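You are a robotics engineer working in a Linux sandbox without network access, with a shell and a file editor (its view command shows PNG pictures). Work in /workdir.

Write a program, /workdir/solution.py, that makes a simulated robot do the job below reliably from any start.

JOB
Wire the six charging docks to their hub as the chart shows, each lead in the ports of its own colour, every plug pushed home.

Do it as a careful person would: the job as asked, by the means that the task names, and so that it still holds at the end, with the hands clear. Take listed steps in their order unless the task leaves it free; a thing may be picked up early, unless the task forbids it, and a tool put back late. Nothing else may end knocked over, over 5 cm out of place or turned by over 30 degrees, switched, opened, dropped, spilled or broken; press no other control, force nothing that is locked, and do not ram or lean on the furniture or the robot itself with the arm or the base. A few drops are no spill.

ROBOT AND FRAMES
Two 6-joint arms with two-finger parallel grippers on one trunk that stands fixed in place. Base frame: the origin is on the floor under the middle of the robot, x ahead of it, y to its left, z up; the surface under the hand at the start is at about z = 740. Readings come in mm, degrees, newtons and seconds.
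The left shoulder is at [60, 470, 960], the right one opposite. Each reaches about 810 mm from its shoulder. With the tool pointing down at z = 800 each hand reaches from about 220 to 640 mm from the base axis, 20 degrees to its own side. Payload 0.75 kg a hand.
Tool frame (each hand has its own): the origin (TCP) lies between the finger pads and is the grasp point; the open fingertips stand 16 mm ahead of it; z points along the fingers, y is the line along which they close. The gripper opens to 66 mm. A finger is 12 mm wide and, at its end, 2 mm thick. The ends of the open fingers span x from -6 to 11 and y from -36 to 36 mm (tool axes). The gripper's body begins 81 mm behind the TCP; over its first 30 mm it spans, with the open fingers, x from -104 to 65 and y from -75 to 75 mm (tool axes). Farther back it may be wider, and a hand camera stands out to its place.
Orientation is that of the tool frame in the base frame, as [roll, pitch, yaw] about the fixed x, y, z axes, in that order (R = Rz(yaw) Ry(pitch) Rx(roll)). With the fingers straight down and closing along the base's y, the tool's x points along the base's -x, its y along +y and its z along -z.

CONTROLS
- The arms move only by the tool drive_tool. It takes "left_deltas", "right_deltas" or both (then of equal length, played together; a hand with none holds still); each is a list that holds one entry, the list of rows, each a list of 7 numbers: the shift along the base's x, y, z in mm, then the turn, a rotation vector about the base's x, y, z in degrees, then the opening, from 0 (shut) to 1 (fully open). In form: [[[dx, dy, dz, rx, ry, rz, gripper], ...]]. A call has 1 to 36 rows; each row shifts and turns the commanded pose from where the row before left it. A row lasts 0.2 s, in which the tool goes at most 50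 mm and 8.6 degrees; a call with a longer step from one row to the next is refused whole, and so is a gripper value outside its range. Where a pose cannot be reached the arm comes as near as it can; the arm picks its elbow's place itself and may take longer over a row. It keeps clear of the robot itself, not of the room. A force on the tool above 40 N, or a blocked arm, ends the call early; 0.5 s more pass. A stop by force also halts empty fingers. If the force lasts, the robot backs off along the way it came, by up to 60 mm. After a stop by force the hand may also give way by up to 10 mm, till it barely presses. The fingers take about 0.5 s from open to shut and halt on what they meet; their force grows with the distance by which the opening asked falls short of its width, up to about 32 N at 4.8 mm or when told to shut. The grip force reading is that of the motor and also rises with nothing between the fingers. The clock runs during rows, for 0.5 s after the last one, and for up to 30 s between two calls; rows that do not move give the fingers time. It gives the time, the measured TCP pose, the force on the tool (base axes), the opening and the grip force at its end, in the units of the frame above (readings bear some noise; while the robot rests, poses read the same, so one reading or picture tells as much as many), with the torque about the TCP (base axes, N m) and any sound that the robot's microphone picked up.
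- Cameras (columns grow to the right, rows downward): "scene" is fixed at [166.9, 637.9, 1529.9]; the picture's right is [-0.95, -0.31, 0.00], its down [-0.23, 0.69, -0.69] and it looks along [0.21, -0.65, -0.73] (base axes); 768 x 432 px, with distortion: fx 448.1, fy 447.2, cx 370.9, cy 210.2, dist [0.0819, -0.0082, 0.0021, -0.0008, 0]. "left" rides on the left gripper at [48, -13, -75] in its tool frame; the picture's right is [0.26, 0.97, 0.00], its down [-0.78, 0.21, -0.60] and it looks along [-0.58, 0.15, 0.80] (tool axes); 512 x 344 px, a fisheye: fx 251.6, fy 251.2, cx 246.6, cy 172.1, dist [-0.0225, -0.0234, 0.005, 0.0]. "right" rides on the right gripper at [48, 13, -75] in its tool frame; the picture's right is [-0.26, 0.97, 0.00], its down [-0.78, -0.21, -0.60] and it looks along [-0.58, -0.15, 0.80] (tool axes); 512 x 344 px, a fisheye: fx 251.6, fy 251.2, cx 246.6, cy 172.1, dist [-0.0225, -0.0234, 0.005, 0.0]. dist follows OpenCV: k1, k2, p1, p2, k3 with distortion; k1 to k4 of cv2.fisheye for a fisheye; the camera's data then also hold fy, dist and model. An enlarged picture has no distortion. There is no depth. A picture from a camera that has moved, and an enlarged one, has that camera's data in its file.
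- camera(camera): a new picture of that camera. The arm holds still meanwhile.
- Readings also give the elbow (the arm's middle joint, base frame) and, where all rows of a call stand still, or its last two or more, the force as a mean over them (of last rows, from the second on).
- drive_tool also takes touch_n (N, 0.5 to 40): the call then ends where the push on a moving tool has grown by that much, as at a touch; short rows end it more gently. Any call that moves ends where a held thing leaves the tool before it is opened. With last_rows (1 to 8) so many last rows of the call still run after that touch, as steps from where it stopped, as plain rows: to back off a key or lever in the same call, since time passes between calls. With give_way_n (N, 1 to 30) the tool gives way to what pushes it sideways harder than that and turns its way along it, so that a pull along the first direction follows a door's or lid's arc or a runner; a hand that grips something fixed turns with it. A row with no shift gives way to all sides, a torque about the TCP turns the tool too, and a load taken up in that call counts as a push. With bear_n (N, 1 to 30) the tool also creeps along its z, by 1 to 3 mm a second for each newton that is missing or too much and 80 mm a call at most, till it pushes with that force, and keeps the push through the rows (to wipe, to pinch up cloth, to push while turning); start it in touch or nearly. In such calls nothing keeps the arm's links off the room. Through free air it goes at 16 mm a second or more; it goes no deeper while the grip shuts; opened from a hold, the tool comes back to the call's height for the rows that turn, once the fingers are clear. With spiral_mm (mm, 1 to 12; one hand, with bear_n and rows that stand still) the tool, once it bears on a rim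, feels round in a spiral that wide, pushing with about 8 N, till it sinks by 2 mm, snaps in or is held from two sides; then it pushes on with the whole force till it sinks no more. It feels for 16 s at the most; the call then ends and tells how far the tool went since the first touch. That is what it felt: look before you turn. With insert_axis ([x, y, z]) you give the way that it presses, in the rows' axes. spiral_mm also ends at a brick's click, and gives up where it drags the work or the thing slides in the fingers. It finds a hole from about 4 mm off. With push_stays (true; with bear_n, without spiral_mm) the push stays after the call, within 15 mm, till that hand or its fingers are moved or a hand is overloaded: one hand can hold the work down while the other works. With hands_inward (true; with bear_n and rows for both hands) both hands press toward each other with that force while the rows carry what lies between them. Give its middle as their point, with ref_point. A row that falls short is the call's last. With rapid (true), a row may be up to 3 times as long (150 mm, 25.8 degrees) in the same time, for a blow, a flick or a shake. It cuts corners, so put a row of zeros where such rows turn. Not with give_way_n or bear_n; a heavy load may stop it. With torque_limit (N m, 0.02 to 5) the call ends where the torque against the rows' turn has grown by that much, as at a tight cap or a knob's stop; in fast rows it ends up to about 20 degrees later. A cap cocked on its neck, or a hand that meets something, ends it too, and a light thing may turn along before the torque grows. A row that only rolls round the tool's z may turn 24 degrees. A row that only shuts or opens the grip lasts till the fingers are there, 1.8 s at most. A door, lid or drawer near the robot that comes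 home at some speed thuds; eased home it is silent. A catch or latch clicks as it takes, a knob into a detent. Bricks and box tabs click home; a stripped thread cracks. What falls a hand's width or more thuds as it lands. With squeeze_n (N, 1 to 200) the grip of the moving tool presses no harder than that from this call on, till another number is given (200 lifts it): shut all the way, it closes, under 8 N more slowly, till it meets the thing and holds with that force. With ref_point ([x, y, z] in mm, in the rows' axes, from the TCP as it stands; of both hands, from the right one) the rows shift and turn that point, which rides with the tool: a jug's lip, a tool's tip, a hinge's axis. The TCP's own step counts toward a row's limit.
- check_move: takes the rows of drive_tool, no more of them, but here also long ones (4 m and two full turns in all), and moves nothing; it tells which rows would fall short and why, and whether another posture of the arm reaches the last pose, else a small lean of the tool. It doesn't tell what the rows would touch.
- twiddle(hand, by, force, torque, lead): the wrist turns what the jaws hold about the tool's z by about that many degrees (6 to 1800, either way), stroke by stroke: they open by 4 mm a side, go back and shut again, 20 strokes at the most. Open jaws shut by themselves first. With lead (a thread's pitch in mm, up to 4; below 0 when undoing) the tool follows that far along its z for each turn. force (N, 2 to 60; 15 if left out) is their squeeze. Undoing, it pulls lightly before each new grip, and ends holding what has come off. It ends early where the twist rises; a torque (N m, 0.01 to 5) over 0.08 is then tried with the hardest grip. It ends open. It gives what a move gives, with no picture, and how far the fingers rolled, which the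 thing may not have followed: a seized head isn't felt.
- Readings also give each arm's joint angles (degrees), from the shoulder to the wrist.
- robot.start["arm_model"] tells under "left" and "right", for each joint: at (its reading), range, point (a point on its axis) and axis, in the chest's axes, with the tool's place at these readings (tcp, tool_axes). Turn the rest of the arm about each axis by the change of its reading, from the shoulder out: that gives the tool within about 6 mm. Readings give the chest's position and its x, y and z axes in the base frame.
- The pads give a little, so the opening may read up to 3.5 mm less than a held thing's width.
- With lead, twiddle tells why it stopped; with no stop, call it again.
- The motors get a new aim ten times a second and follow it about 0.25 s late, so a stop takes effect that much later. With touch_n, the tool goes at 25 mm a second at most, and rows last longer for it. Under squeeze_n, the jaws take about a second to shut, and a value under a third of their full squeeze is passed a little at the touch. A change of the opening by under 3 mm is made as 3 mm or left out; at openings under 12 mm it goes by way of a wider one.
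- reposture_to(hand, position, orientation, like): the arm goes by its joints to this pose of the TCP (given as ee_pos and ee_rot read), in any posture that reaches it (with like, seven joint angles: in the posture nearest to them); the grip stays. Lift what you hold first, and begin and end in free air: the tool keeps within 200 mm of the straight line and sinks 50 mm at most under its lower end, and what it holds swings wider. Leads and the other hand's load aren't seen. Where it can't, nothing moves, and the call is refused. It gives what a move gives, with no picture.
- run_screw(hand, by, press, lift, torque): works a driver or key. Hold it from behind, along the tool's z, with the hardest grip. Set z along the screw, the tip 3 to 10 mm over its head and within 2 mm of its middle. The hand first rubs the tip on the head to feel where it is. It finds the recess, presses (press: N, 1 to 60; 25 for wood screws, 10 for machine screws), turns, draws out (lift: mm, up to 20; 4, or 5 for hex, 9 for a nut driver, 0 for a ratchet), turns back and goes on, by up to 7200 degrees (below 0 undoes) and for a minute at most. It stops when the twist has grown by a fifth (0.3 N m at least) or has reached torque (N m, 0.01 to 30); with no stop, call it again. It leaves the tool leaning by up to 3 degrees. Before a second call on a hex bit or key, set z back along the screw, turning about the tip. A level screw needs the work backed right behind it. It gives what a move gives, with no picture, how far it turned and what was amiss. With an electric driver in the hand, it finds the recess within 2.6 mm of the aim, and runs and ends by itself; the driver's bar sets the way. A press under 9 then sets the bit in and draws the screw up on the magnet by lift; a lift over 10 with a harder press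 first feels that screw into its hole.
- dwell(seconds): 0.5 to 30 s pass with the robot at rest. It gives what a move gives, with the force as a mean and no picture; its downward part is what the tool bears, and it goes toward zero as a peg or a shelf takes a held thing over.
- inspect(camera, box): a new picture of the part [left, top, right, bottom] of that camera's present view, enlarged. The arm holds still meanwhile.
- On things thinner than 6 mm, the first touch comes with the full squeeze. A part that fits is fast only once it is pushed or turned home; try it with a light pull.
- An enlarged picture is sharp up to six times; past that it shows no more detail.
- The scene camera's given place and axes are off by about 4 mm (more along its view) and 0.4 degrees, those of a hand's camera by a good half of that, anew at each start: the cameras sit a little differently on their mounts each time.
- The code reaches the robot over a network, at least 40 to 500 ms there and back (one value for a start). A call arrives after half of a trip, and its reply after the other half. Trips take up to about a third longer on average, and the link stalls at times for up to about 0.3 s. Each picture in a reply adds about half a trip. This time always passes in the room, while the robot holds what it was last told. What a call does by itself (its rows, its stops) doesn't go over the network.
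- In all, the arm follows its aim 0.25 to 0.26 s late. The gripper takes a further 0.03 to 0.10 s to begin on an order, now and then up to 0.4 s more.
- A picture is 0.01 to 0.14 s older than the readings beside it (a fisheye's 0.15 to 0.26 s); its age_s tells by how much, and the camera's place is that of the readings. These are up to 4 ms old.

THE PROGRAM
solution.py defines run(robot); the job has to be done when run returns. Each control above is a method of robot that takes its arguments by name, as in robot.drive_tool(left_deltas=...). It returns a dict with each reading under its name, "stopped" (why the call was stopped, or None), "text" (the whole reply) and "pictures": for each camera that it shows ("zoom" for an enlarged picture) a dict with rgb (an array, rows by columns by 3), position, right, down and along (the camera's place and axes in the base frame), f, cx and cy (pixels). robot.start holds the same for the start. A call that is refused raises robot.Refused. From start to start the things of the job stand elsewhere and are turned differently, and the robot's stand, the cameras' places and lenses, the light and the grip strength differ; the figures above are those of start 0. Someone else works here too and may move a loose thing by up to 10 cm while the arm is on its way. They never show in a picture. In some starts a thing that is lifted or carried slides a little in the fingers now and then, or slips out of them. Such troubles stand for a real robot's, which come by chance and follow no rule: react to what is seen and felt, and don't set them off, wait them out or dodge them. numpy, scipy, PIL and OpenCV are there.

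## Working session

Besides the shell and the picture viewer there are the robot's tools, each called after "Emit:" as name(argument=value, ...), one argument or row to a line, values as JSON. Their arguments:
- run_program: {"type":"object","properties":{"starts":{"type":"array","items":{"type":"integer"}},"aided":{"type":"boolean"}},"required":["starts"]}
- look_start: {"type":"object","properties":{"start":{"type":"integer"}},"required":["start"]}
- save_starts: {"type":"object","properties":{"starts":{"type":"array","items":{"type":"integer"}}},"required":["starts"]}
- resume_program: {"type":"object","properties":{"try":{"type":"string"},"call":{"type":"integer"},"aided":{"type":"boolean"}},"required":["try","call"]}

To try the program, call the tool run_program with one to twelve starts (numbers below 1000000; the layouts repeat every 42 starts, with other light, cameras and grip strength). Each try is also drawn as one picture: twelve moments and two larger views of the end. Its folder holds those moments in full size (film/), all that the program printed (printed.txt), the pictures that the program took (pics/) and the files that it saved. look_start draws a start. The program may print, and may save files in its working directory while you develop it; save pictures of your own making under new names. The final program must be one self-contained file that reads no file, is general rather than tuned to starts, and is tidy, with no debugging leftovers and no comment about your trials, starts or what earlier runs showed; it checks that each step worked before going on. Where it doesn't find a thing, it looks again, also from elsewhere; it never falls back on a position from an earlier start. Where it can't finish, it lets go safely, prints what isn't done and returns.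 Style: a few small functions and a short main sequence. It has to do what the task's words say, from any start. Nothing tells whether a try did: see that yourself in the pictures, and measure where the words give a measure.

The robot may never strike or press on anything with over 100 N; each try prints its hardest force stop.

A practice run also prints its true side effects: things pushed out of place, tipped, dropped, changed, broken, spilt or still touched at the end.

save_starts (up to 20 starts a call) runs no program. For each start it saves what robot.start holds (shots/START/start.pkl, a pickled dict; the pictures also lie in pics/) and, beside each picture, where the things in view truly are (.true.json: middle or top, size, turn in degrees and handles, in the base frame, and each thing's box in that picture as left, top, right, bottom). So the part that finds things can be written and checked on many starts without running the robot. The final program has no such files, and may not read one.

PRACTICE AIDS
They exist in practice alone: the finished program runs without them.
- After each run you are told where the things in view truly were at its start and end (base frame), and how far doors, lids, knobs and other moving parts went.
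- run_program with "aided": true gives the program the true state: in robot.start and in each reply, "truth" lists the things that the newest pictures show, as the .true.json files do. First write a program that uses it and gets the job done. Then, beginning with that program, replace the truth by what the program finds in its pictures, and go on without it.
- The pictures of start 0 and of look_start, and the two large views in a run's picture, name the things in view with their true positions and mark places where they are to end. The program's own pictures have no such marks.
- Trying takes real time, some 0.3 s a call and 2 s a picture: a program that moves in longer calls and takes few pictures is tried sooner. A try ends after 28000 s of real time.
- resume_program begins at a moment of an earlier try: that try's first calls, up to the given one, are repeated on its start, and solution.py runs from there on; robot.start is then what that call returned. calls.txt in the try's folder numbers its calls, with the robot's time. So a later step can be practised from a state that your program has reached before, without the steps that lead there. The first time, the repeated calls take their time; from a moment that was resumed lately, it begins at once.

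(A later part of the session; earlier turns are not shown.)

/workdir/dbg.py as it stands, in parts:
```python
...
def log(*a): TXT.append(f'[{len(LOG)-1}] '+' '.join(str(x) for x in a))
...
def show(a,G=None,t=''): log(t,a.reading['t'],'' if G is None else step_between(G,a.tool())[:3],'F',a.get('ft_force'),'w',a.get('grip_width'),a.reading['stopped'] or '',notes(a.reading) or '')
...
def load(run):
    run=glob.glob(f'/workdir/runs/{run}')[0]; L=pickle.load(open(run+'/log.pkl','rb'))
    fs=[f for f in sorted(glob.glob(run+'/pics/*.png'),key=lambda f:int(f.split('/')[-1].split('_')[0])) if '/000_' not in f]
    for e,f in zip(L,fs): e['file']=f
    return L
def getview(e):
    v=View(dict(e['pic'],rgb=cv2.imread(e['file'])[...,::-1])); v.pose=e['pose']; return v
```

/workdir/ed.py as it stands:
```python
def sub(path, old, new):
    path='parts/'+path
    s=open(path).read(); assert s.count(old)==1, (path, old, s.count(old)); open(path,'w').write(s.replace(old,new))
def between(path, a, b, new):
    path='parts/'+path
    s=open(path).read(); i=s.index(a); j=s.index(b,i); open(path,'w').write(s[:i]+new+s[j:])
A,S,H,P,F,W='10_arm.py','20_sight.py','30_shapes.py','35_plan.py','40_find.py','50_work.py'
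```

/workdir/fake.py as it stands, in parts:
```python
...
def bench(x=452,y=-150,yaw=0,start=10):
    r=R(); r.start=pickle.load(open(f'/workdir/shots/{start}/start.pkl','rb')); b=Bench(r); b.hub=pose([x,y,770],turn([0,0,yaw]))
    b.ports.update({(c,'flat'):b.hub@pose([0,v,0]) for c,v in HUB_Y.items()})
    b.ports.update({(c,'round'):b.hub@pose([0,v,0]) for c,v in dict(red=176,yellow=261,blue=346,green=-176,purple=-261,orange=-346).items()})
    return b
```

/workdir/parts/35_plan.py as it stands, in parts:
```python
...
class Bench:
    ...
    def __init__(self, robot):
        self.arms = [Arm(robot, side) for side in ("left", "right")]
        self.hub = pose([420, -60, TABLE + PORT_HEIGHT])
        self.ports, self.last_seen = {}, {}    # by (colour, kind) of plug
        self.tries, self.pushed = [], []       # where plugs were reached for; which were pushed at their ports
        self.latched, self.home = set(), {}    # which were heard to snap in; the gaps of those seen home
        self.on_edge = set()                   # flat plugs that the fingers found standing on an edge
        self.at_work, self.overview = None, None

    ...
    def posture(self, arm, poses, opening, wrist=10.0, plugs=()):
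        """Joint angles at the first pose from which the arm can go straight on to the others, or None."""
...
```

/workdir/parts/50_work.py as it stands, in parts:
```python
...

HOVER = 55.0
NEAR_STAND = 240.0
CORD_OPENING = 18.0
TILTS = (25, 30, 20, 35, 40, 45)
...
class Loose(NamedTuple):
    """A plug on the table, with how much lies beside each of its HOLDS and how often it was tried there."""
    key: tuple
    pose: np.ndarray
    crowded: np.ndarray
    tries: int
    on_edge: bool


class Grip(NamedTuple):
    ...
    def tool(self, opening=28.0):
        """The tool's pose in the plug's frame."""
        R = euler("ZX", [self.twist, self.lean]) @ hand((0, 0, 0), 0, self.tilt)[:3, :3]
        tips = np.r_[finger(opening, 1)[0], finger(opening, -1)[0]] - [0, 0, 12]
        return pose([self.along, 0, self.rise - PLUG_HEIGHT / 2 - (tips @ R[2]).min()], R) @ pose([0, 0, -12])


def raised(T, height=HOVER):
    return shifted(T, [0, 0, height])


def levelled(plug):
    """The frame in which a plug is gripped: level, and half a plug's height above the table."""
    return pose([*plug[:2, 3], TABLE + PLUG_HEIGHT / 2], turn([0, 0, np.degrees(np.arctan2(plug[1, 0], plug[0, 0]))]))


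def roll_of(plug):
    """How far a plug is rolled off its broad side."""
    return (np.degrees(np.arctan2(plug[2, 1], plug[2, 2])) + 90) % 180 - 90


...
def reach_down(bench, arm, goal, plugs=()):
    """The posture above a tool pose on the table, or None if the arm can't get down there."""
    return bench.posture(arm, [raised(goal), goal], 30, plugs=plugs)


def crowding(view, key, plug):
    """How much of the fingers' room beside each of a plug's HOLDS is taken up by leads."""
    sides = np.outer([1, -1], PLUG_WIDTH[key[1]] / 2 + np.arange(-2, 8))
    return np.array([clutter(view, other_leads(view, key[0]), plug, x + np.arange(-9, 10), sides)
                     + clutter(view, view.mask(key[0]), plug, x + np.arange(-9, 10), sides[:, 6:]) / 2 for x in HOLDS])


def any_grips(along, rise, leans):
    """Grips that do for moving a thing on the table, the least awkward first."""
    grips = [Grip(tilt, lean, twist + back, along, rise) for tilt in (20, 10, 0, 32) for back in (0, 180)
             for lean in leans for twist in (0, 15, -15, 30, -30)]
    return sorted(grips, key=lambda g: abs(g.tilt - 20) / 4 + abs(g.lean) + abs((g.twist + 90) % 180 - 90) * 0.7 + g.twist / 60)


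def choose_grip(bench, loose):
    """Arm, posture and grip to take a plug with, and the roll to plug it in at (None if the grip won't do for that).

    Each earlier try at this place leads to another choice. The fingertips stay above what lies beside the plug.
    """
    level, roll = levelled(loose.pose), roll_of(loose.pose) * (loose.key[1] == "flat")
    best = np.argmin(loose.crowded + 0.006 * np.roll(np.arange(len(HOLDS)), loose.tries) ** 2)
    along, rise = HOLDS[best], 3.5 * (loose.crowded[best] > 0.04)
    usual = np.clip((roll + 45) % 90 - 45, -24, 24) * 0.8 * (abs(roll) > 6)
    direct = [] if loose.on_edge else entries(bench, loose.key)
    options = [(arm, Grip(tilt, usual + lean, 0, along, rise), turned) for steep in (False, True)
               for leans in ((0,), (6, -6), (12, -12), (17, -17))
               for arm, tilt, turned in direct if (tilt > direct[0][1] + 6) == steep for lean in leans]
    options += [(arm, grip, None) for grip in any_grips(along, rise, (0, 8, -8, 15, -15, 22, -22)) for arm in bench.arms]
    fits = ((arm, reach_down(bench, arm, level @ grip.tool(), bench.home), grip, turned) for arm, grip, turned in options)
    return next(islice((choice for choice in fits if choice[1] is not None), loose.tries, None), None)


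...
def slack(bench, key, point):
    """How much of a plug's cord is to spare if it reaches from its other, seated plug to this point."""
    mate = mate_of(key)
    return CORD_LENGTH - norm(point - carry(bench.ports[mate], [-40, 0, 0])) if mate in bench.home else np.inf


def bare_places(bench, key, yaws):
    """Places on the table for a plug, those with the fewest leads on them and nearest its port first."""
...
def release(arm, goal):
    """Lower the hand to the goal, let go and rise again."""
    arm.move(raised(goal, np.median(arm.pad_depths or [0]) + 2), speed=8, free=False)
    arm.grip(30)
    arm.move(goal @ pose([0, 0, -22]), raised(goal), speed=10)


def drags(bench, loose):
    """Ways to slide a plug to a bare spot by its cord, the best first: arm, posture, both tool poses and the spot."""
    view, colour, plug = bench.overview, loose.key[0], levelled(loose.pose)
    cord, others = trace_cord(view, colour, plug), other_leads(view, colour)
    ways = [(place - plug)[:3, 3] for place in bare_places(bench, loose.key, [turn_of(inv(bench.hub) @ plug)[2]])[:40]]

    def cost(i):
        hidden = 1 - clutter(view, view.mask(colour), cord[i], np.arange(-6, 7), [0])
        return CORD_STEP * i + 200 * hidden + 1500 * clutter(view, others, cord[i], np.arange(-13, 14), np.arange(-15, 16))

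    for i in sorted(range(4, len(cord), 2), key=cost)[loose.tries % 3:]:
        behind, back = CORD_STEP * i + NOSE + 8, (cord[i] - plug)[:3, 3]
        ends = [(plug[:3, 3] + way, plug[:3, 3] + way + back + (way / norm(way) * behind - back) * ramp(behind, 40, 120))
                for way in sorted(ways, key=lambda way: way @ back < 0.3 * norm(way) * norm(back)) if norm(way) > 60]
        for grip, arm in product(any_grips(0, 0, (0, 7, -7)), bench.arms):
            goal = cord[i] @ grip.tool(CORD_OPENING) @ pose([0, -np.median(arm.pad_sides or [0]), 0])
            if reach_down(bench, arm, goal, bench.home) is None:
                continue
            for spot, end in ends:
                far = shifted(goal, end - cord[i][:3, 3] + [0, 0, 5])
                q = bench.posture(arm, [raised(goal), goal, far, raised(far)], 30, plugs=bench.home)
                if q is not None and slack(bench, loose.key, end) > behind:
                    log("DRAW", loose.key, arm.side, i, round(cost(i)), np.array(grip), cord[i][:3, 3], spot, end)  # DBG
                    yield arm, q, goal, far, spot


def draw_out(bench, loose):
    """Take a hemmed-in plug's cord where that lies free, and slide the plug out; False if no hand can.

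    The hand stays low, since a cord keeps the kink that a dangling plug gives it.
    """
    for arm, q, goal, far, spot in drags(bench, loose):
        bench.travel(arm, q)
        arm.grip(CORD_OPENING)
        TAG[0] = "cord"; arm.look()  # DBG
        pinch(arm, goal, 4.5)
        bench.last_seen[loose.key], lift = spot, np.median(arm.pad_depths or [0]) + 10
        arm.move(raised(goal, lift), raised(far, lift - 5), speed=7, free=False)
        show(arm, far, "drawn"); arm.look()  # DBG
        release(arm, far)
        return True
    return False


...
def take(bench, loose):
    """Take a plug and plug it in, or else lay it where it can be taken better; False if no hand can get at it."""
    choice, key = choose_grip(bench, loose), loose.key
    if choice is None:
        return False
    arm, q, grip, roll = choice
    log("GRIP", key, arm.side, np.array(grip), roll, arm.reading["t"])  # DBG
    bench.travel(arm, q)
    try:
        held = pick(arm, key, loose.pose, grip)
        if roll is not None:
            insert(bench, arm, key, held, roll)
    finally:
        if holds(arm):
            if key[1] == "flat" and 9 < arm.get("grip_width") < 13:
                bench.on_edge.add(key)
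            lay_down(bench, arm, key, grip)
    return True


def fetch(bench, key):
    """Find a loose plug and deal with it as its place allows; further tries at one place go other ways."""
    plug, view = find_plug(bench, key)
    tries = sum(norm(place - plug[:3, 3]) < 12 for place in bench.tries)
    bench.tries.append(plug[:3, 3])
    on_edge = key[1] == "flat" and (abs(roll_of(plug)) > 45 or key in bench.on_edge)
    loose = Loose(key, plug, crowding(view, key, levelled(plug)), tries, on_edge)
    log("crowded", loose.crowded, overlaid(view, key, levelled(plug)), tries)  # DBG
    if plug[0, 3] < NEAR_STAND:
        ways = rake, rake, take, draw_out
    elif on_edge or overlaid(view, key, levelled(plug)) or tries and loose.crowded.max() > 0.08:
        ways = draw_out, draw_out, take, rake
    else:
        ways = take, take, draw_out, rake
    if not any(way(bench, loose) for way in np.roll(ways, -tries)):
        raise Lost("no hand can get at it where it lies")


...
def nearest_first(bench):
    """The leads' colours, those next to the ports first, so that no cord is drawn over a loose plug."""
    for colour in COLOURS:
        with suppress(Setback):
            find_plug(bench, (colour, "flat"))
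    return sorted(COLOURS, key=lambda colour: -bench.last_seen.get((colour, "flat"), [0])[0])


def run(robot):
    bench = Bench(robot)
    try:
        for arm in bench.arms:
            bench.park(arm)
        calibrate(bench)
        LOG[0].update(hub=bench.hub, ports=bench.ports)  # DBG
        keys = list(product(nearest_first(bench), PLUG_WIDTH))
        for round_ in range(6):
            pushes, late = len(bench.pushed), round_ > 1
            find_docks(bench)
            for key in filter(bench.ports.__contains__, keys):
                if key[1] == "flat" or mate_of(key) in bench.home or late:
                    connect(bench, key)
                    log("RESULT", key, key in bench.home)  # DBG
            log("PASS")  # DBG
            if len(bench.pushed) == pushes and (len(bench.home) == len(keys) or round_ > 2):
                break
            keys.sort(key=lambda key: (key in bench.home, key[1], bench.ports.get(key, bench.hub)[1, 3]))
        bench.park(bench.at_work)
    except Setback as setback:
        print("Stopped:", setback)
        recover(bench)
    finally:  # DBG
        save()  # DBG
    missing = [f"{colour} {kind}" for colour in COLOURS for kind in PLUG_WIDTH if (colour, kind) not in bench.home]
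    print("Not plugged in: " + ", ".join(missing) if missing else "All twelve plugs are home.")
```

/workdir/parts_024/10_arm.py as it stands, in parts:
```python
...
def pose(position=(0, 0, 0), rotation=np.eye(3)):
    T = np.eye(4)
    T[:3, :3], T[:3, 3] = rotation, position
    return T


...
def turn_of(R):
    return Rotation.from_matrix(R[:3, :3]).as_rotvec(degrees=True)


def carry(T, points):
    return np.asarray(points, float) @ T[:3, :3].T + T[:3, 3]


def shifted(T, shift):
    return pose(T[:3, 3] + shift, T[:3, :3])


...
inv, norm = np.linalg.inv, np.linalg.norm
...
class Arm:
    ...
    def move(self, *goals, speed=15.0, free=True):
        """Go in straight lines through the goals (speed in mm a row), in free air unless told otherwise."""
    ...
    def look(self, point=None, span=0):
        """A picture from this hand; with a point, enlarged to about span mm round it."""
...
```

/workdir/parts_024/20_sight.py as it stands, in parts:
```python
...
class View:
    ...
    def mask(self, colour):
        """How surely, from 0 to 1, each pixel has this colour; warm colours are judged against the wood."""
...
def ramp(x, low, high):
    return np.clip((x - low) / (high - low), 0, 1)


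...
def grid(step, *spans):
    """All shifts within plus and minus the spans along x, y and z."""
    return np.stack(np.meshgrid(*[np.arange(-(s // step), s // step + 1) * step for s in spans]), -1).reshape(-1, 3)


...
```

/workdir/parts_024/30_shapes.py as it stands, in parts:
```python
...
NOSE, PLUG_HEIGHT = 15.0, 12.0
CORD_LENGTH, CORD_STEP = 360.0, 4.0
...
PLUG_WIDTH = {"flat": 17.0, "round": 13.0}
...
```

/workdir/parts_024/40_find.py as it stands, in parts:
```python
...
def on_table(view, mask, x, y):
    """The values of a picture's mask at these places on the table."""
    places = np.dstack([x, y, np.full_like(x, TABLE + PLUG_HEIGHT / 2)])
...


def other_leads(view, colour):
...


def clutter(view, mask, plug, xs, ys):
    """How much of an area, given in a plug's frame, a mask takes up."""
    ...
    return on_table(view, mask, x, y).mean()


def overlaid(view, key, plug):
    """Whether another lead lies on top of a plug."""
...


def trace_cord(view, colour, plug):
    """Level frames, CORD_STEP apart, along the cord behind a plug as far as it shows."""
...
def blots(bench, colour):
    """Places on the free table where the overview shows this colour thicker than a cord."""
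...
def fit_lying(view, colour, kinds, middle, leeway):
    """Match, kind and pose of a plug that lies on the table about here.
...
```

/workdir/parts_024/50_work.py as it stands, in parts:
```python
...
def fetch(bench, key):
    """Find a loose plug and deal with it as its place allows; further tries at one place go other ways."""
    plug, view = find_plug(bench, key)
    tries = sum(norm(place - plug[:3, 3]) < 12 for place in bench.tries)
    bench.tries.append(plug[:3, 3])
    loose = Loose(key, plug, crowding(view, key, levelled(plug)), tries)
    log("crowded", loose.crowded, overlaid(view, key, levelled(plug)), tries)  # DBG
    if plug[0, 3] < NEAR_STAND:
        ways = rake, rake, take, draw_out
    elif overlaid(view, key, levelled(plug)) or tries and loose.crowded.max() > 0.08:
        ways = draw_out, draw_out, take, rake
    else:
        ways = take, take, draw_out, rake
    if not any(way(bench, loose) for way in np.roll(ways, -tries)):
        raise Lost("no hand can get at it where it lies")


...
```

```bash
cd /workdir
python3 - <<'E'
from ed import *
between(W,'def drags(bench, loose):','def draw_out(bench, loose):','''def drag_ends(bench, loose, spots, hold, behind):
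    """Cost, plug's spot and fingers' end of each drag from this place on a cord, the cheapest first."""
    view, start, ends = bench.overview, levelled(loose.pose)[:3, 3], []
    others, back = other_leads(view, loose.key[0]), hold - start
    for rank, spot in enumerate(spot for spot in spots if norm(spot - start) > 60):
        way = (spot - start) / norm(spot - start)
        end = spot + back + (way * behind - back) * ramp(behind, 40, 120)
        x, y, _ = (np.linspace(hold, end, 40)[:, None] + grid(4, 12, 12, 0)).T
        crossed = on_table(view, others, x, y).mean() * norm(end - hold)
        if slack(bench, loose.key, end) > behind:
            ends.append((2 * rank + 80 * (way @ back < 0.3 * norm(back)) + 40 * crossed, spot, end))
    return sorted(ends, key=lambda end: end[0])


def drags(bench, loose):
    """Ways to slide a plug to a bare spot by its cord, the best first: arm, posture, both tool poses and the spot."""
    view, colour, plug = bench.overview, loose.key[0], levelled(loose.pose)
    spots, holds_ = [place[:3, 3] for place in bare_places(bench, loose.key, [turn_of(inv(bench.hub) @ plug)[2]])[:40]], []
    for i, place in list(enumerate(trace_cord(view, colour, plug)))[4::2]:
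        ends = drag_ends(bench, loose, spots, place[:3, 3], CORD_STEP * i + NOSE + 8)
        hidden = 1 - clutter(view, view.mask(colour), place, np.arange(-6, 7), [0])
        crowded = clutter(view, other_leads(view, colour), place, np.arange(-15, 16), np.arange(-18, 19))
        if ends:
            holds_.append((CORD_STEP * i + 200 * hidden + 2000 * crowded + ends[0][0], place, ends))
    for cost, place, ends in sorted(holds_, key=lambda hold: hold[0])[loose.tries % 3:]:
        for grip, arm in product(any_grips(0, 0, (0, 7, -7)), bench.arms):
            goal = place @ grip.tool(CORD_OPENING) @ pose([0, -np.median(arm.pad_sides or [0]), 0])
            if reach_down(bench, arm, goal, bench.home) is None:
                continue
            for more, spot, end in ends:
                far = shifted(goal, end - place[:3, 3])
                q = bench.posture(arm, [raised(goal), goal, raised(far, 5), raised(far)], 30, plugs=bench.home)
                if q is not None:
                    log("DRAW", loose.key, arm.side, round(cost), round(ends[0][0]), round(more), np.array(grip), place[:3, 3], spot, end)  # DBG
                    yield arm, q, goal, far, spot


''')
sub(W,'''        arm.move(raised(goal, lift), raised(far, lift - 5), speed=7, free=False)
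        show(arm, far, "drawn"); arm.look()  # DBG
        release(arm, far)''','''        arm.move(raised(goal, lift), raised(far, lift), speed=7, free=False)
        show(arm, far, "drawn"); arm.look()  # DBG
        release(arm, raised(far, 5))''')
sub(W,'''                bench.on_edge.add(key)
''','''                arm.move(raised(arm.tool(), HOIST), free=False)
''')
sub(W,'''HOVER = 55.0
''','''HOVER = 55.0
HOIST = 170.0  # a flat plug that stands on its edge is lifted so far that its cord hangs out
''')
sub(W,'''    on_edge = key[1] == "flat" and (abs(roll_of(plug)) > 45 or key in bench.on_edge)
    loose = Loose(key, plug, crowding(view, key, levelled(plug)), tries, on_edge)
''','''    loose = Loose(key, plug, crowding(view, key, levelled(plug)), tries)
''')
sub(W,'''    elif on_edge or overlaid(''','''    elif overlaid(''')
sub(W,'''    on_edge: bool
''','')
sub(W,'''[] if loose.on_edge else''','''[] if abs(roll) > 45 else''')
sub(P,'''        self.on_edge = set()                   # flat plugs that the fingers found standing on an edge
''','')
sub(W,'''        keys = list(product(nearest_first(bench), PLUG_WIDTH))''','''        keys = [(colour, kind) for kind, colour in product(PLUG_WIDTH, nearest_first(bench))]''')
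E
./build.sh dbg.py; cat fake.py | head -40; grep -n "holds_" parts/50_work.py
```

```text
import pickle
from solution import *
class R:
    class Refused(Exception): pass
def bench(x=452,y=-150,yaw=0,start=10):
    r=R(); r.start=pickle.load(open(f'/workdir/shots/{start}/start.pkl','rb')); b=Bench(r); b.hub=pose([x,y,770],turn([0,0,yaw]))
    b.ports.update({(c,'flat'):b.hub@pose([0,v,0]) for c,v in HUB_Y.items()})
    b.ports.update({(c,'round'):b.hub@pose([0,v,0]) for c,v in dict(red=176,yellow=261,blue=346,green=-176,purple=-261,orange=-346).items()})
    return b
227:    spots, holds_ = [place[:3, 3] for place in bare_places(bench, loose.key, [turn_of(inv(bench.hub) @ plug)[2]])[:40]], []
233:            holds_.append((CORD_STEP * i + 200 * hidden + 2000 * crowded + ends[0][0], place, ends))
234:    for cost, place, ends in sorted(holds_, key=lambda hold: hold[0])[loose.tries % 3:]:
```

```bash
cd /workdir && sed -i 's/holds_/choices/g; s/key=lambda hold: hold\[0\]/key=lambda choice: choice[0]/' parts/50_work.py && ./build.sh dbg.py && grep -n "on_edge" parts/*.py; cat > t_drag.py <<'E'
from fake import *
import time,solution
for run,k,key,pl in (('026_start8',48,('green','flat'),None),('026_start48',41,('green','flat'),None),('024_start27',68,('blue','flat'),None)):
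    L=load(run); s=int(run.split('start')[1])%42
    while L[k]['tag']!='wide': k-=1
    hub={8:(501,-201),6:(501,-51),27:(501,-6)}[s]
    b=bench(*hub,start=s); b.overview=getview(L[k]); v=getview(L[k+1])
    m=min(blots(b,key[0]),key=lambda m:norm(carry(inv(v.pose),m)[:2]-0)); 
    res=max((fit_lying(v,key[0],['flat'],m,0) for m in blots(b,key[0])),key=lambda r:r[0])
    loose=Loose(key,res[2],np.zeros(4),0); t=time.time()
    next(drags(b,loose),None); print(run,k,res[2][:3,3],TXT[-1],round(time.time()-t,1))
E
python3 t_drag.py
```

```text
026_start8 48 [ 438.22 -272.54  744.16] [-1] DRAW ('green', 'flat') right 291 31 31 [20  0  0  0  0] [ 415.23 -366.25  746.  ] [ 371. -279.  746.] [ 285.37 -306.67  746.  ] 0.3Traceback (most recent call last):
  File "/workdir/t_drag.py", line 8, in <module>
    m=min(blots(b,key[0]),key=lambda m:norm(carry(inv(v.pose),m)[:2]-0));
ValueError: min() iterable argument is empty
```

```bash
cd /workdir && rm t_drag.py
rm -rf parts_029; cp -r parts parts_029; ./build.sh dbg.py; tail -n 12 parts/50_work.py
```

```text
            log("PASS")  # DBG
            if len(bench.pushed) == pushes and (len(bench.home) == len(keys) or round_ > 2):
                break
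            keys.sort(key=lambda key: (key in bench.home, key[1], bench.ports.get(key, bench.hub)[1, 3]))
        bench.park(bench.at_work)
    except Setback as setback:
        print("Stopped:", setback)
        recover(bench)
    finally:  # DBG
        save()  # DBG
    missing = [f"{colour} {kind}" for colour in COLOURS for kind in PLUG_WIDTH if (colour, kind) not in bench.home]
    print("Not plugged in: " + ", ".join(missing) if missing else "All twelve plugs are home.")
```

Emit:
run_program(
  starts=[0,6,8,9,23,24,26,27,34,37,38,39],
)

```text
start 0: the program ran to its end; ended at 1754 s after 1288 calls; force stops 2, the hardest at 43 N; side effects: none; picture: runs/029_start0/film.png
truly, at the start (base frame, mm): blue lead middle [448.0, 197.0, 744.0]; flat blue plug middle [431.0, 30.0, 746.0], turned 179.0 degrees; round blue plug middle [472.0, 364.0, 746.0], turned -9.0 degrees; yellow lead middle [314.0, 100.0, 742.0]; flat yellow plug middle [314.0, -70.0, 746.0], turned -180.0 degrees; round yellow plug middle [314.0, 269.0, 746.0], turned 0.0 degrees; red lead middle [468.0, 130.0, 744.0]; flat red plug middle [450.0, -40.0, 746.0], turned 175.0 degrees; round red plug middle [483.0, 298.0, 746.0], turned -6.0 degrees; green lead middle [470.0, -379.0, 742.0]; flat green plug middle [450.0, -212.0, 746.0], turned 12.0 degrees; round green plug middle [520.0, -544.0, 746.0], turned -168.0 degrees; purple lead middle [409.0, -411.0, 742.0]; flat purple plug middle [354.0, -251.0, 746.0], turned 19.0 degrees; round purple plug middle [465.0, -572.0, 746.0], turned -161.0 degrees; orange lead middle [450.0, -276.0, 743.0]
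truly, at the end (base frame, mm): blue lead middle [477.0, 120.0, 756.0]; flat blue plug middle [537.0, -9.0, 770.0], turned -92.0 degrees; round blue plug middle [538.0, 245.0, 770.0], turned -90.0 degrees; yellow lead middle [466.0, 42.0, 759.0]; flat yellow plug middle [537.0, -82.0, 770.0], turned -90.0 degrees; red lead middle [445.0, 25.0, 753.0]; flat red plug middle [537.0, -46.0, 770.0], turned -90.0 degrees; round red plug middle [538.0, 75.0, 770.0], turned -91.0 degrees; green lead middle [482.0, -260.0, 750.0]; flat green plug middle [533.0, -122.0, 767.0], turned -79.0 degrees; round green plug middle [538.0, -275.0, 770.0], turned -90.0 degrees; purple lead middle [450.0, -283.0, 756.0]; flat purple plug middle [537.0, -190.0, 770.0], turned -90.0 degrees; round purple plug middle [538.0, -360.0, 770.0], turned -90.0 degrees; orange lead middle [483.0, -298.0, 757.0]; flat orange plug middle [537.0, -155.0, 770.0], turned -88.0 degrees
{'GRIP': 22, '  from': 12, 'SETBACK': 12, 'STOPPED': 4, 'PRESS': 2, 'lay down': 4, 'RAKE': 1, 'DRAW': 6, 'REFUSED': 0, 'snap': 12}
Not plugged in: green flat

start 6: the program ran to its end; ended at 945 s after 718 calls; force stops 1, the hardest at 40 N; side effects: none; picture: runs/029_start6/film.png
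truly, at the start (base frame, mm): blue lead middle [420.0, 246.0, 743.0]; flat blue plug middle [365.0, 82.0, 746.0], turned 175.0 degrees; round blue plug middle [393.0, 420.0, 746.0], turned -5.0 degrees; yellow lead middle [309.0, 137.0, 742.0]; flat yellow plug middle [295.0, -32.0, 746.0], turned 175.0 degrees; round yellow plug middle [322.0, 306.0, 746.0], turned -5.0 degrees; red lead middle [364.0, 148.0, 742.0]; flat red plug middle [345.0, -21.0, 746.0], turned 174.0 degrees; round red plug middle [383.0, 316.0, 746.0], turned -6.0 degrees; green lead middle [457.0, -365.0, 742.0]; flat green plug middle [431.0, -189.0, 746.0], turned 18.0 degrees; round green plug middle [535.0, -512.0, 746.0], turned -162.0 degrees; purple lead middle [270.0, -280.0, 742.0]; flat purple plug middle [276.0, -111.0, 746.0], turned -2.0 degrees; round purple plug middle [263.0, -450.0, 746.0], turned 178.0 degrees; orange lead middle [443.0, -278.0, 746.0]
truly, at the end (base frame, mm): blue lead middle [427.0, 170.0, 754.0]; flat blue plug middle [487.0, 40.0, 770.0], turned -89.0 degrees; round blue plug middle [488.0, 295.0, 770.0], turned -90.0 degrees; yellow lead middle [412.0, 92.0, 756.0]; round yellow plug middle [488.0, 210.0, 770.0], turned -90.0 degrees; red lead middle [399.0, 87.0, 754.0]; flat red plug middle [487.0, 4.0, 769.0], turned -90.0 degrees; round red plug middle [488.0, 125.0, 770.0], turned -90.0 degrees; green lead middle [408.0, -180.0, 755.0]; round green plug middle [487.0, -225.0, 771.0], turned -90.0 degrees; purple lead middle [401.0, -228.0, 755.0]; round purple plug middle [488.0, -310.0, 770.0], turned -90.0 degrees; orange lead middle [419.0, -253.0, 755.0]; round orange plug middle [487.0, -394.0, 770.0], turned -93.0 degrees; lighted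 hand mirror middle [595.0, -395.0, 822.0], turned -90.0 degrees; lint remover middle [595.0, -310.0, 813.0], turned -90.0 degrees
{'GRIP': 13, '  from': 13, 'SETBACK': 0, 'STOPPED': 1, 'PRESS': 1, 'lay down': 1, 'RAKE': 0, 'DRAW': 2, 'REFUSED': 0, 'snap': 12}
All twelve plugs are home.

start 8: the program ran to its end; ended at 864 s after 591 calls; force stops 0; side effects: none; picture: runs/029_start8/film.png
truly, at the start (base frame, mm): blue lead middle [354.0, 54.0, 742.0]; flat blue plug middle [359.0, -116.0, 746.0], turned -178.0 degrees; round blue plug middle [349.0, 223.0, 746.0], turned 2.0 degrees; yellow lead middle [280.0, 51.0, 742.0]; flat yellow plug middle [277.0, -119.0, 746.0], turned 179.0 degrees; round yellow plug middle [283.0, 220.0, 746.0], turned -1.0 degrees; red lead middle [467.0, -26.0, 742.0]; flat red plug middle [457.0, -196.0, 746.0], turned 177.0 degrees; round red plug middle [477.0, 143.0, 746.0], turned -3.0 degrees; green lead middle [431.0, -440.0, 742.0]; flat green plug middle [440.0, -271.0, 746.0], turned -3.0 degrees; round green plug middle [422.0, -610.0, 746.0], turned 177.0 degrees; purple lead middle [307.0, -472.0, 742.0]; flat purple plug middle [301.0, -303.0, 746.0], turned 2.0 degrees; round purple plug middle [313.0, -642.0, 746.0], turned -178.0 degrees; orange lead middle [472.0, -527.0, 742.0]
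truly, at the end (base frame, mm): blue lead middle [419.0, 17.0, 755.0]; flat blue plug middle [487.0, -110.0, 770.0], turned -90.0 degrees; round blue plug middle [488.0, 145.0, 770.0], turned -90.0 degrees; yellow lead middle [413.0, -57.0, 763.0]; flat yellow plug middle [487.0, -182.0, 770.0], turned -91.0 degrees; round yellow plug middle [488.0, 60.0, 770.0], turned -90.0 degrees; red lead middle [401.0, -65.0, 754.0]; green lead middle [401.0, -307.0, 754.0]; flat green plug middle [487.0, -218.0, 770.0], turned -89.0 degrees; round green plug middle [488.0, -375.0, 770.0], turned -90.0 degrees; purple lead middle [402.0, -374.0, 753.0]; flat purple plug middle [487.0, -290.0, 770.0], turned -90.0 degrees; round purple plug middle [488.0, -460.0, 770.0], turned -90.0 degrees; orange lead middle [426.0, -408.0, 755.0]; flat orange plug middle [487.0, -255.0, 770.0], turned -88.0 degrees; round orange plug middle [488.0, -545.0, 770.0], turned -90.0 degrees
{'GRIP': 12, '  from': 12, 'SETBACK': 0, 'STOPPED': 0, 'PRESS': 0, 'lay down': 0, 'RAKE': 0, 'DRAW': 1, 'REFUSED': 0, 'snap': 12}
All twelve plugs are home.

start 9: the program ran to its end; ended at 887 s after 613 calls; force stops 0; side effects: none; picture: runs/029_start9/film.png
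truly, at the start (base frame, mm): blue lead middle [418.0, 132.0, 742.0]; flat blue plug middle [363.0, -28.0, 746.0], turned 161.0 degrees; round blue plug middle [473.0, 293.0, 746.0], turned -19.0 degrees; yellow lead middle [268.0, 37.0, 742.0]; flat yellow plug middle [275.0, -133.0, 746.0], turned -178.0 degrees; round yellow plug middle [260.0, 206.0, 746.0], turned 2.0 degrees; red lead middle [431.0, 132.0, 742.0]; flat red plug middle [433.0, -38.0, 746.0], turned -179.0 degrees; round red plug middle [429.0, 302.0, 746.0], turned 1.0 degrees; green lead middle [433.0, -285.0, 742.0]; flat green plug middle [438.0, -116.0, 746.0], turned -1.0 degrees; round green plug middle [429.0, -456.0, 746.0], turned 179.0 degrees; purple lead middle [309.0, -288.0, 742.0]; flat purple plug middle [313.0, -119.0, 746.0], turned -1.0 degrees; round purple plug middle [305.0, -459.0, 746.0], turned 179.0 degrees; orange lead middle [389.0, -423.0, 742.0]
truly, at the end (base frame, mm): blue lead middle [421.0, 73.0, 757.0]; flat blue plug middle [487.0, -59.0, 770.0], turned -92.0 degrees; round blue plug middle [488.0, 195.0, 771.0], turned -90.0 degrees; yellow lead middle [411.0, -8.0, 760.0]; flat yellow plug middle [488.0, -132.0, 770.0], turned -90.0 degrees; round yellow plug middle [488.0, 110.0, 770.0], turned -90.0 degrees; red lead middle [399.0, -15.0, 758.0]; flat red plug middle [487.0, -96.0, 770.0], turned -90.0 degrees; round red plug middle [488.0, 25.0, 770.0], turned -90.0 degrees; green lead middle [400.0, -248.0, 754.0]; round green plug middle [487.0, -325.0, 770.0], turned -90.0 degrees; purple lead middle [401.0, -326.0, 756.0]; flat purple plug middle [487.0, -240.0, 770.0], turned -89.0 degrees; round purple plug middle [488.0, -410.0, 770.0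], turned -90.0 degrees; orange lead middle [434.0, -355.0, 764.0]; round orange plug middle [488.0, -495.0, 770.0], turned -90.0 degrees
{'GRIP': 14, '  from': 12, 'SETBACK': 1, 'STOPPED': 0, 'PRESS': 0, 'lay down': 2, 'RAKE': 0, 'DRAW': 0, 'REFUSED': 0, 'snap': 12}
All twelve plugs are home.

start 23: the program ran to its end; ended at 846 s after 614 calls; force stops 0; side effects: none; picture: runs/029_start23/film.png
truly, at the start (base frame, mm): blue lead middle [415.0, 172.0, 743.0]; flat blue plug middle [457.0, 8.0, 746.0], turned -168.0 degrees; round blue plug middle [373.0, 336.0, 746.0], turned 14.0 degrees; yellow lead middle [276.0, 88.0, 742.0]; flat yellow plug middle [294.0, -81.0, 746.0], turned -174.0 degrees; round yellow plug middle [257.0, 256.0, 746.0], turned 6.0 degrees; red lead middle [443.0, 157.0, 742.0]; flat red plug middle [402.0, -8.0, 746.0], turned 171.0 degrees; round red plug middle [483.0, 323.0, 746.0], turned -13.0 degrees; green lead middle [425.0, -319.0, 742.0]; flat green plug middle [418.0, -150.0, 746.0], turned 3.0 degrees; round green plug middle [433.0, -489.0, 746.0], turned -177.0 degrees; purple lead middle [294.0, -350.0, 742.0]; flat purple plug middle [281.0, -181.0, 746.0], turned 5.0 degrees; round purple plug middle [307.0, -519.0, 746.0], turned -175.0 degrees; orange lead middle [360.0, -353.0, 742.0]
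truly, at the end (base frame, mm): blue lead middle [419.0, 120.0, 757.0]; round blue plug middle [488.0, 245.0, 770.0], turned -89.0 degrees; yellow lead middle [415.0, 42.0, 758.0]; flat yellow plug middle [487.0, -82.0, 770.0], turned -90.0 degrees; round yellow plug middle [488.0, 160.0, 770.0], turned -90.0 degrees; red lead middle [396.0, 22.0, 751.0]; round red plug middle [488.0, 75.0, 769.0], turned -90.0 degrees; green lead middle [401.0, -199.0, 752.0]; round green plug middle [488.0, -275.0, 770.0], turned -90.0 degrees; purple lead middle [401.0, -277.0, 755.0]; flat purple plug middle [487.0, -190.0, 770.0], turned -90.0 degrees; round purple plug middle [488.0, -360.0, 770.0], turned -90.0 degrees; orange lead middle [433.0, -305.0, 763.0]; round orange plug middle [488.0, -445.0, 770.0], turned -90.0 degrees; lighted hand mirror middle [595.0, -445.0, 822.0], turned -90.0 degrees; lint remover middle [596.0, -360.0, 813.0], turned -90.0 degrees
{'GRIP': 12, '  from': 13, 'SETBACK': 0, 'STOPPED': 1, 'PRESS': 0, 'lay down': 0, 'RAKE': 0, 'DRAW': 1, 'REFUSED': 0, 'snap': 12}
All twelve plugs are home.

start 24: the program ran to its end; ended at 2944 s after 1898 calls; force stops 4, the hardest at 51 N; side effects: none; picture: runs/029_start24/film.png
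truly, at the start (base frame, mm): blue lead middle [342.0, 148.0, 742.0]; flat blue plug middle [335.0, -21.0, 746.0], turned 178.0 degrees; round blue plug middle [349.0, 317.0, 746.0], turned -2.0 degrees; yellow lead middle [260.0, 114.0, 742.0]; flat yellow plug middle [251.0, -56.0, 746.0], turned 177.0 degrees; round yellow plug middle [268.0, 283.0, 746.0], turned -3.0 degrees; red lead middle [402.0, 24.0, 742.0]; flat red plug middle [309.0, -120.0, 746.0], turned 161.0 degrees; round red plug middle [421.0, 201.0, 746.0], turned -19.0 degrees; green lead middle [361.0, -352.0, 743.0]; flat green plug middle [374.0, -176.0, 746.0], turned 9.0 degrees; round green plug middle [427.0, -511.0, 746.0], turned -171.0 degrees; purple lead middle [233.0, -423.0, 742.0]; flat purple plug middle [234.0, -254.0, 746.0], turned 0.0 degrees; round purple plug middle [232.0, -593.0, 746.0], turned 180.0 degrees; orange lead middle [385.0, -466.0, 742.0]
truly, at the end (base frame, mm): blue lead middle [318.0, 82.0, 758.0]; flat blue plug middle [321.0, -87.0, 750.0], turned 57.0 degrees; round blue plug middle [437.0, 195.0, 769.0], turned -89.0 degrees; yellow lead middle [367.0, 11.0, 756.0]; flat yellow plug middle [436.0, -132.0, 770.0], turned -91.0 degrees; round yellow plug middle [438.0, 110.0, 770.0], turned -90.0 degrees; red lead middle [394.0, -5.0, 751.0]; flat red plug middle [437.0, -96.0, 770.0], turned -90.0 degrees; round red plug middle [438.0, 25.0, 770.0], turned -91.0 degrees; green lead middle [338.0, -263.0, 753.0]; flat green plug middle [437.0, -168.0, 770.0], turned -90.0 degrees; round green plug middle [438.0, -325.0, 770.0], turned -90.0 degrees; purple lead middle [349.0, -326.0, 759.0]; flat purple plug middle [437.0, -240.0, 770.0], turned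 -90.0 degrees; round purple plug middle [438.0, -410.0, 771.0], turned -90.0 degrees; orange lead middle [388.0, -356.0, 761.0]
{'GRIP': 41, '  from': 13, 'SETBACK': 16, 'STOPPED': 4, 'PRESS': 1, 'lay down': 27, 'RAKE': 1, 'DRAW': 16, 'REFUSED': 0, 'snap': 12}
Not plugged in: blue flat

start 26: the program ran to its end; ended at 1023 s after 661 calls; force stops 0; side effects: none; picture: runs/029_start26/film.png
truly, at the start (base frame, mm): blue lead middle [413.0, 122.0, 743.0]; flat blue plug middle [374.0, -44.0, 746.0], turned 167.0 degrees; round blue plug middle [452.0, 286.0, 746.0], turned -11.0 degrees; yellow lead middle [352.0, 224.0, 742.0]; flat yellow plug middle [292.0, 65.0, 746.0], turned 159.0 degrees; round yellow plug middle [411.0, 383.0, 746.0], turned -21.0 degrees; red lead middle [441.0, 139.0, 743.0]; flat red plug middle [470.0, -29.0, 746.0], turned -172.0 degrees; round red plug middle [406.0, 304.0, 746.0], turned 11.0 degrees; green lead middle [456.0, -381.0, 742.0]; flat green plug middle [439.0, -212.0, 746.0], turned 6.0 degrees; round green plug middle [474.0, -550.0, 746.0], turned -174.0 degrees; purple lead middle [360.0, -291.0, 742.0]; flat purple plug middle [401.0, -128.0, 746.0], turned -14.0 degrees; round purple plug middle [318.0, -456.0, 746.0], turned 166.0 degrees; orange lead middle [282.0, -306.0, 742.0]
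truly, at the end (base frame, mm): blue lead middle [421.0, 120.0, 754.0]; flat blue plug middle [487.0, -9.0, 770.0], turned -91.0 degrees; round blue plug middle [488.0, 245.0, 770.0], turned -90.0 degrees; yellow lead middle [413.0, 42.0, 755.0]; flat yellow plug middle [487.0, -81.0, 770.0], turned -91.0 degrees; round yellow plug middle [488.0, 160.0, 770.0], turned -90.0 degrees; red lead middle [403.0, 34.0, 755.0]; flat red plug middle [487.0, -45.0, 770.0], turned -91.0 degrees; round red plug middle [487.0, 76.0, 770.0], turned -91.0 degrees; green lead middle [400.0, -201.0, 751.0]; flat green plug middle [487.0, -118.0, 769.0], turned -90.0 degrees; round green plug middle [488.0, -275.0, 769.0], turned -90.0 degrees; purple lead middle [408.0, -287.0, 756.0]; flat purple plug middle [488.0, -190.0, 770.0], turned -90.0 degrees; round purple plug middle [488.0, -360.0, 770.0], turned -90.0 degrees; orange lead middle [422.0, -304.0, 762.0]
{'GRIP': 14, '  from': 13, 'SETBACK': 0, 'STOPPED': 0, 'PRESS': 0, 'lay down': 2, 'RAKE': 0, 'DRAW': 0, 'REFUSED': 0, 'snap': 12}
All twelve plugs are home.

start 27: the program ran to its end; ended at 959 s after 698 calls; force stops 0; side effects: none; picture: runs/029_start27/film.png
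truly, at the start (base frame, mm): blue lead middle [374.0, 215.0, 742.0]; flat blue plug middle [380.0, 45.0, 746.0], turned -178.0 degrees; round blue plug middle [368.0, 385.0, 746.0], turned 2.0 degrees; yellow lead middle [283.0, 221.0, 742.0]; flat yellow plug middle [274.0, 51.0, 746.0], turned 177.0 degrees; round yellow plug middle [292.0, 390.0, 746.0], turned -3.0 degrees; red lead middle [449.0, 158.0, 742.0]; flat red plug middle [462.0, -12.0, 746.0], turned -176.0 degrees; round red plug middle [435.0, 327.0, 746.0], turned 4.0 degrees; green lead middle [407.0, -222.0, 742.0]; flat green plug middle [411.0, -53.0, 746.0], turned -1.0 degrees; round green plug middle [403.0, -392.0, 746.0], turned 179.0 degrees; purple lead middle [350.0, -332.0, 757.0]; flat purple plug middle [310.0, -170.0, 749.0], turned -74.0 degrees; round purple plug middle [407.0, -491.0, 747.0], turned -66.0 degrees; orange lead middle [341.0, -281.0, 742.0]
truly, at the end (base frame, mm): blue lead middle [421.0, 221.0, 757.0]; flat blue plug middle [487.0, 90.0, 770.0], turned -91.0 degrees; round blue plug middle [488.0, 345.0, 770.0], turned -90.0 degrees; yellow lead middle [410.0, 141.0, 757.0]; flat yellow plug middle [487.0, 18.0, 769.0], turned -91.0 degrees; round yellow plug middle [488.0, 260.0, 770.0], turned -90.0 degrees; red lead middle [400.0, 128.0, 754.0]; flat red plug middle [487.0, 54.0, 770.0], turned -90.0 degrees; round red plug middle [488.0, 175.0, 770.0], turned -90.0 degrees; green lead middle [400.0, -99.0, 753.0]; flat green plug middle [487.0, -18.0, 770.0], turned -90.0 degrees; round green plug middle [488.0, -175.0, 770.0], turned -90.0 degrees; purple lead middle [418.0, -183.0, 766.0]; flat purple plug middle [487.0, -90.0, 770.0], turned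 -90.0 degrees; orange lead middle [435.0, -204.0, 762.0]; flat orange plug middle [487.0, -55.0, 770.0], turned -89.0 degrees
{'GRIP': 15, '  from': 13, 'SETBACK': 2, 'STOPPED': 0, 'PRESS': 0, 'lay down': 3, 'RAKE': 0, 'DRAW': 0, 'REFUSED': 0, 'snap': 12}
All twelve plugs are home.

start 34: the program ran to its end; ended at 833 s after 615 calls; force stops 0; side effects: none; picture: runs/029_start34/film.png
truly, at the start (base frame, mm): blue lead middle [364.0, 131.0, 742.0]; flat blue plug middle [352.0, -39.0, 746.0], turned 176.0 degrees; round blue plug middle [375.0, 300.0, 746.0], turned -4.0 degrees; yellow lead middle [338.0, 222.0, 742.0]; flat yellow plug middle [321.0, 54.0, 746.0], turned 172.0 degrees; round yellow plug middle [369.0, 389.0, 746.0], turned -8.0 degrees; red lead middle [462.0, 102.0, 742.0]; flat red plug middle [476.0, -67.0, 746.0], turned -175.0 degrees; round red plug middle [448.0, 271.0, 746.0], turned 5.0 degrees; green lead middle [414.0, -246.0, 742.0]; flat green plug middle [407.0, -77.0, 746.0], turned 2.0 degrees; round green plug middle [421.0, -416.0, 746.0], turned -178.0 degrees; purple lead middle [280.0, -354.0, 742.0]; flat purple plug middle [303.0, -187.0, 746.0], turned -8.0 degrees; round purple plug middle [258.0, -523.0, 746.0], turned 172.0 degrees; orange lead middle [360.0, -365.0, 742.0]
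truly, at the end (base frame, mm): blue lead middle [422.0, 122.0, 755.0]; round blue plug middle [488.0, 245.0, 770.0], turned -90.0 degrees; yellow lead middle [415.0, 43.0, 758.0]; round yellow plug middle [487.0, 160.0, 769.0], turned -90.0 degrees; red lead middle [396.0, 20.0, 752.0]; round red plug middle [488.0, 75.0, 770.0], turned -90.0 degrees; green lead middle [405.0, -213.0, 755.0]; purple lead middle [402.0, -274.0, 753.0]; flat purple plug middle [487.0, -190.0, 770.0], turned -90.0 degrees; round purple plug middle [488.0, -360.0, 770.0], turned -90.0 degrees; orange lead middle [430.0, -302.0, 758.0]; flat orange plug middle [487.0, -154.0, 770.0], turned -89.0 degrees; round orange plug middle [488.0, -445.0, 770.0], turned -90.0 degrees; lighted hand mirror middle [595.0, -445.0, 822.0], turned -90.0 degrees; lint remover middle [595.0, -360.0, 813.0], turned -90.0 degrees; nail buffer middle [595.0, -275.0, 814.0], turned -90.0 degrees
{'GRIP': 14, '  from': 12, 'SETBACK': 0, 'STOPPED': 0, 'PRESS': 0, 'lay down': 2, 'RAKE': 0, 'DRAW': 0, 'REFUSED': 0, 'snap': 12}
All twelve plugs are home.

start 37: the program ran to its end; ended at 874 s after 603 calls; force stops 0; side effects: none; picture: runs/029_start37/film.png
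truly, at the start (base frame, mm): blue lead middle [413.0, 83.0, 742.0]; flat blue plug middle [410.0, -87.0, 746.0], turned 179.0 degrees; round blue plug middle [417.0, 252.0, 746.0], turned -1.0 degrees; yellow lead middle [347.0, 51.0, 742.0]; flat yellow plug middle [338.0, -119.0, 746.0], turned 177.0 degrees; round yellow plug middle [356.0, 220.0, 746.0], turned -3.0 degrees; red lead middle [501.0, 115.0, 742.0]; flat red plug middle [456.0, -49.0, 746.0], turned 165.0 degrees; round red plug middle [546.0, 278.0, 746.0], turned -15.0 degrees; green lead middle [508.0, -323.0, 742.0]; flat green plug middle [494.0, -154.0, 746.0], turned 5.0 degrees; round green plug middle [523.0, -492.0, 746.0], turned -175.0 degrees; purple lead middle [343.0, -358.0, 742.0]; flat purple plug middle [357.0, -189.0, 746.0], turned -5.0 degrees; round purple plug middle [329.0, -527.0, 746.0], turned 175.0 degrees; orange lead middle [447.0, -407.0, 742.0]
truly, at the end (base frame, mm): blue lead middle [471.0, 72.0, 757.0]; flat blue plug middle [537.0, -60.0, 770.0], turned -90.0 degrees; round blue plug middle [537.0, 195.0, 771.0], turned -90.0 degrees; yellow lead middle [465.0, -8.0, 758.0]; flat yellow plug middle [537.0, -132.0, 770.0], turned -91.0 degrees; round yellow plug middle [538.0, 110.0, 770.0], turned -90.0 degrees; red lead middle [447.0, -31.0, 752.0]; flat red plug middle [537.0, -96.0, 770.0], turned -90.0 degrees; round red plug middle [538.0, 25.0, 770.0], turned -90.0 degrees; green lead middle [449.0, -252.0, 752.0]; flat green plug middle [537.0, -167.0, 770.0], turned -91.0 degrees; round green plug middle [538.0, -325.0, 770.0], turned -90.0 degrees; purple lead middle [451.0, -325.0, 755.0]; flat purple plug middle [538.0, -240.0, 770.0],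 turned -90.0 degrees; round purple plug middle [538.0, -410.0, 770.0], turned -90.0 degrees; orange lead middle [486.0, -356.0, 759.0]
{'GRIP': 13, '  from': 13, 'SETBACK': 0, 'STOPPED': 0, 'PRESS': 0, 'lay down': 1, 'RAKE': 0, 'DRAW': 0, 'REFUSED': 0, 'snap': 12}
All twelve plugs are home.

start 38: the program ran to its end; ended at 945 s after 641 calls; force stops 0; side effects: none; picture: runs/029_start38/film.png
truly, at the start (base frame, mm): blue lead middle [466.0, 124.0, 742.0]; flat blue plug middle [461.0, -46.0, 746.0], turned 178.0 degrees; round blue plug middle [471.0, 293.0, 746.0], turned -2.0 degrees; yellow lead middle [347.0, 159.0, 742.0]; flat yellow plug middle [360.0, -11.0, 746.0], turned -175.0 degrees; round yellow plug middle [333.0, 327.0, 746.0], turned 5.0 degrees; red lead middle [454.0, 256.0, 742.0]; flat red plug middle [427.0, 88.0, 746.0], turned 162.0 degrees; round red plug middle [530.0, 411.0, 746.0], turned -18.0 degrees; green lead middle [429.0, -277.0, 742.0]; flat green plug middle [421.0, -108.0, 746.0], turned 3.0 degrees; round green plug middle [437.0, -447.0, 746.0], turned -177.0 degrees; purple lead middle [354.0, -196.0, 742.0]; flat purple plug middle [401.0, -34.0, 746.0], turned -16.0 degrees; round purple plug middle [306.0, -359.0, 746.0], turned 164.0 degrees; orange lead middle [287.0, -209.0, 742.0]
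truly, at the end (base frame, mm): blue lead middle [463.0, 171.0, 762.0]; flat blue plug middle [487.0, 40.0, 770.0], turned -90.0 degrees; round blue plug middle [487.0, 295.0, 770.0], turned -89.0 degrees; yellow lead middle [417.0, 93.0, 756.0]; flat yellow plug middle [487.0, -32.0, 770.0], turned -90.0 degrees; round yellow plug middle [486.0, 210.0, 771.0], turned -90.0 degrees; red lead middle [409.0, 99.0, 755.0]; flat red plug middle [487.0, 5.0, 770.0], turned -91.0 degrees; round red plug middle [488.0, 125.0, 770.0], turned -91.0 degrees; green lead middle [403.0, -166.0, 757.0]; flat green plug middle [487.0, -68.0, 770.0], turned -89.0 degrees; round green plug middle [488.0, -225.0, 770.0], turned -90.0 degrees; purple lead middle [407.0, -232.0, 754.0]; flat purple plug middle [487.0, -140.0, 770.0], turned -90.0 degrees; round purple plug middle [488.0, -310.0, 770.0], turned -90.0 degrees; orange lead middle [422.0, -250.0, 759.0]
{'GRIP': 13, '  from': 12, 'SETBACK': 0, 'STOPPED': 0, 'PRESS': 1, 'lay down': 1, 'RAKE': 0, 'DRAW': 0, 'REFUSED': 0, 'snap': 12}
All twelve plugs are home.

start 39: the program ran to its end; ended at 1117 s after 835 calls; force stops 2, the hardest at 42 N; side effects: none; picture: runs/029_start39/film.png
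truly, at the start (base frame, mm): blue lead middle [403.0, 197.0, 742.0]; flat blue plug middle [408.0, 27.0, 746.0], turned -178.0 degrees; round blue plug middle [394.0, 366.0, 746.0], turned 2.0 degrees; yellow lead middle [279.0, 125.0, 742.0]; flat yellow plug middle [278.0, -45.0, 746.0], turned 180.0 degrees; round yellow plug middle [280.0, 294.0, 746.0], turned 0.0 degrees; red lead middle [381.0, 112.0, 742.0]; flat red plug middle [377.0, -58.0, 746.0], turned 179.0 degrees; round red plug middle [385.0, 281.0, 746.0], turned -2.0 degrees; green lead middle [404.0, -251.0, 742.0]; flat green plug middle [420.0, -83.0, 746.0], turned -5.0 degrees; round green plug middle [388.0, -420.0, 746.0], turned 175.0 degrees; purple lead middle [281.0, -229.0, 743.0]; flat purple plug middle [331.0, -67.0, 746.0], turned -18.0 degrees; round purple plug middle [230.0, -392.0, 746.0], turned 161.0 degrees; orange lead middle [266.0, -297.0, 743.0]
truly, at the end (base frame, mm): blue lead middle [373.0, 122.0, 753.0]; flat blue plug middle [437.0, -9.0, 770.0], turned -91.0 degrees; round blue plug middle [437.0, 245.0, 769.0], turned -90.0 degrees; yellow lead middle [366.0, 43.0, 755.0]; flat yellow plug middle [437.0, -82.0, 770.0], turned -92.0 degrees; round yellow plug middle [438.0, 160.0, 770.0], turned -90.0 degrees; red lead middle [345.0, 27.0, 754.0]; flat red plug middle [437.0, -46.0, 770.0], turned -89.0 degrees; round red plug middle [438.0, 75.0, 770.0], turned -90.0 degrees; green lead middle [355.0, -223.0, 756.0]; flat green plug middle [437.0, -118.0, 770.0], turned -90.0 degrees; round green plug middle [438.0, -275.0, 770.0], turned -90.0 degrees; purple lead middle [359.0, -282.0, 757.0]; flat purple plug middle [437.0, -190.0, 770.0], turned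 -90.0 degrees; round purple plug middle [438.0, -360.0, 770.0], turned -90.0 degrees; orange lead middle [374.0, -304.0, 760.0]
{'GRIP': 15, '  from': 13, 'SETBACK': 3, 'STOPPED': 2, 'PRESS': 0, 'lay down': 0, 'RAKE': 3, 'DRAW': 2, 'REFUSED': 1, 'snap': 12}
All twelve plugs are home.
```

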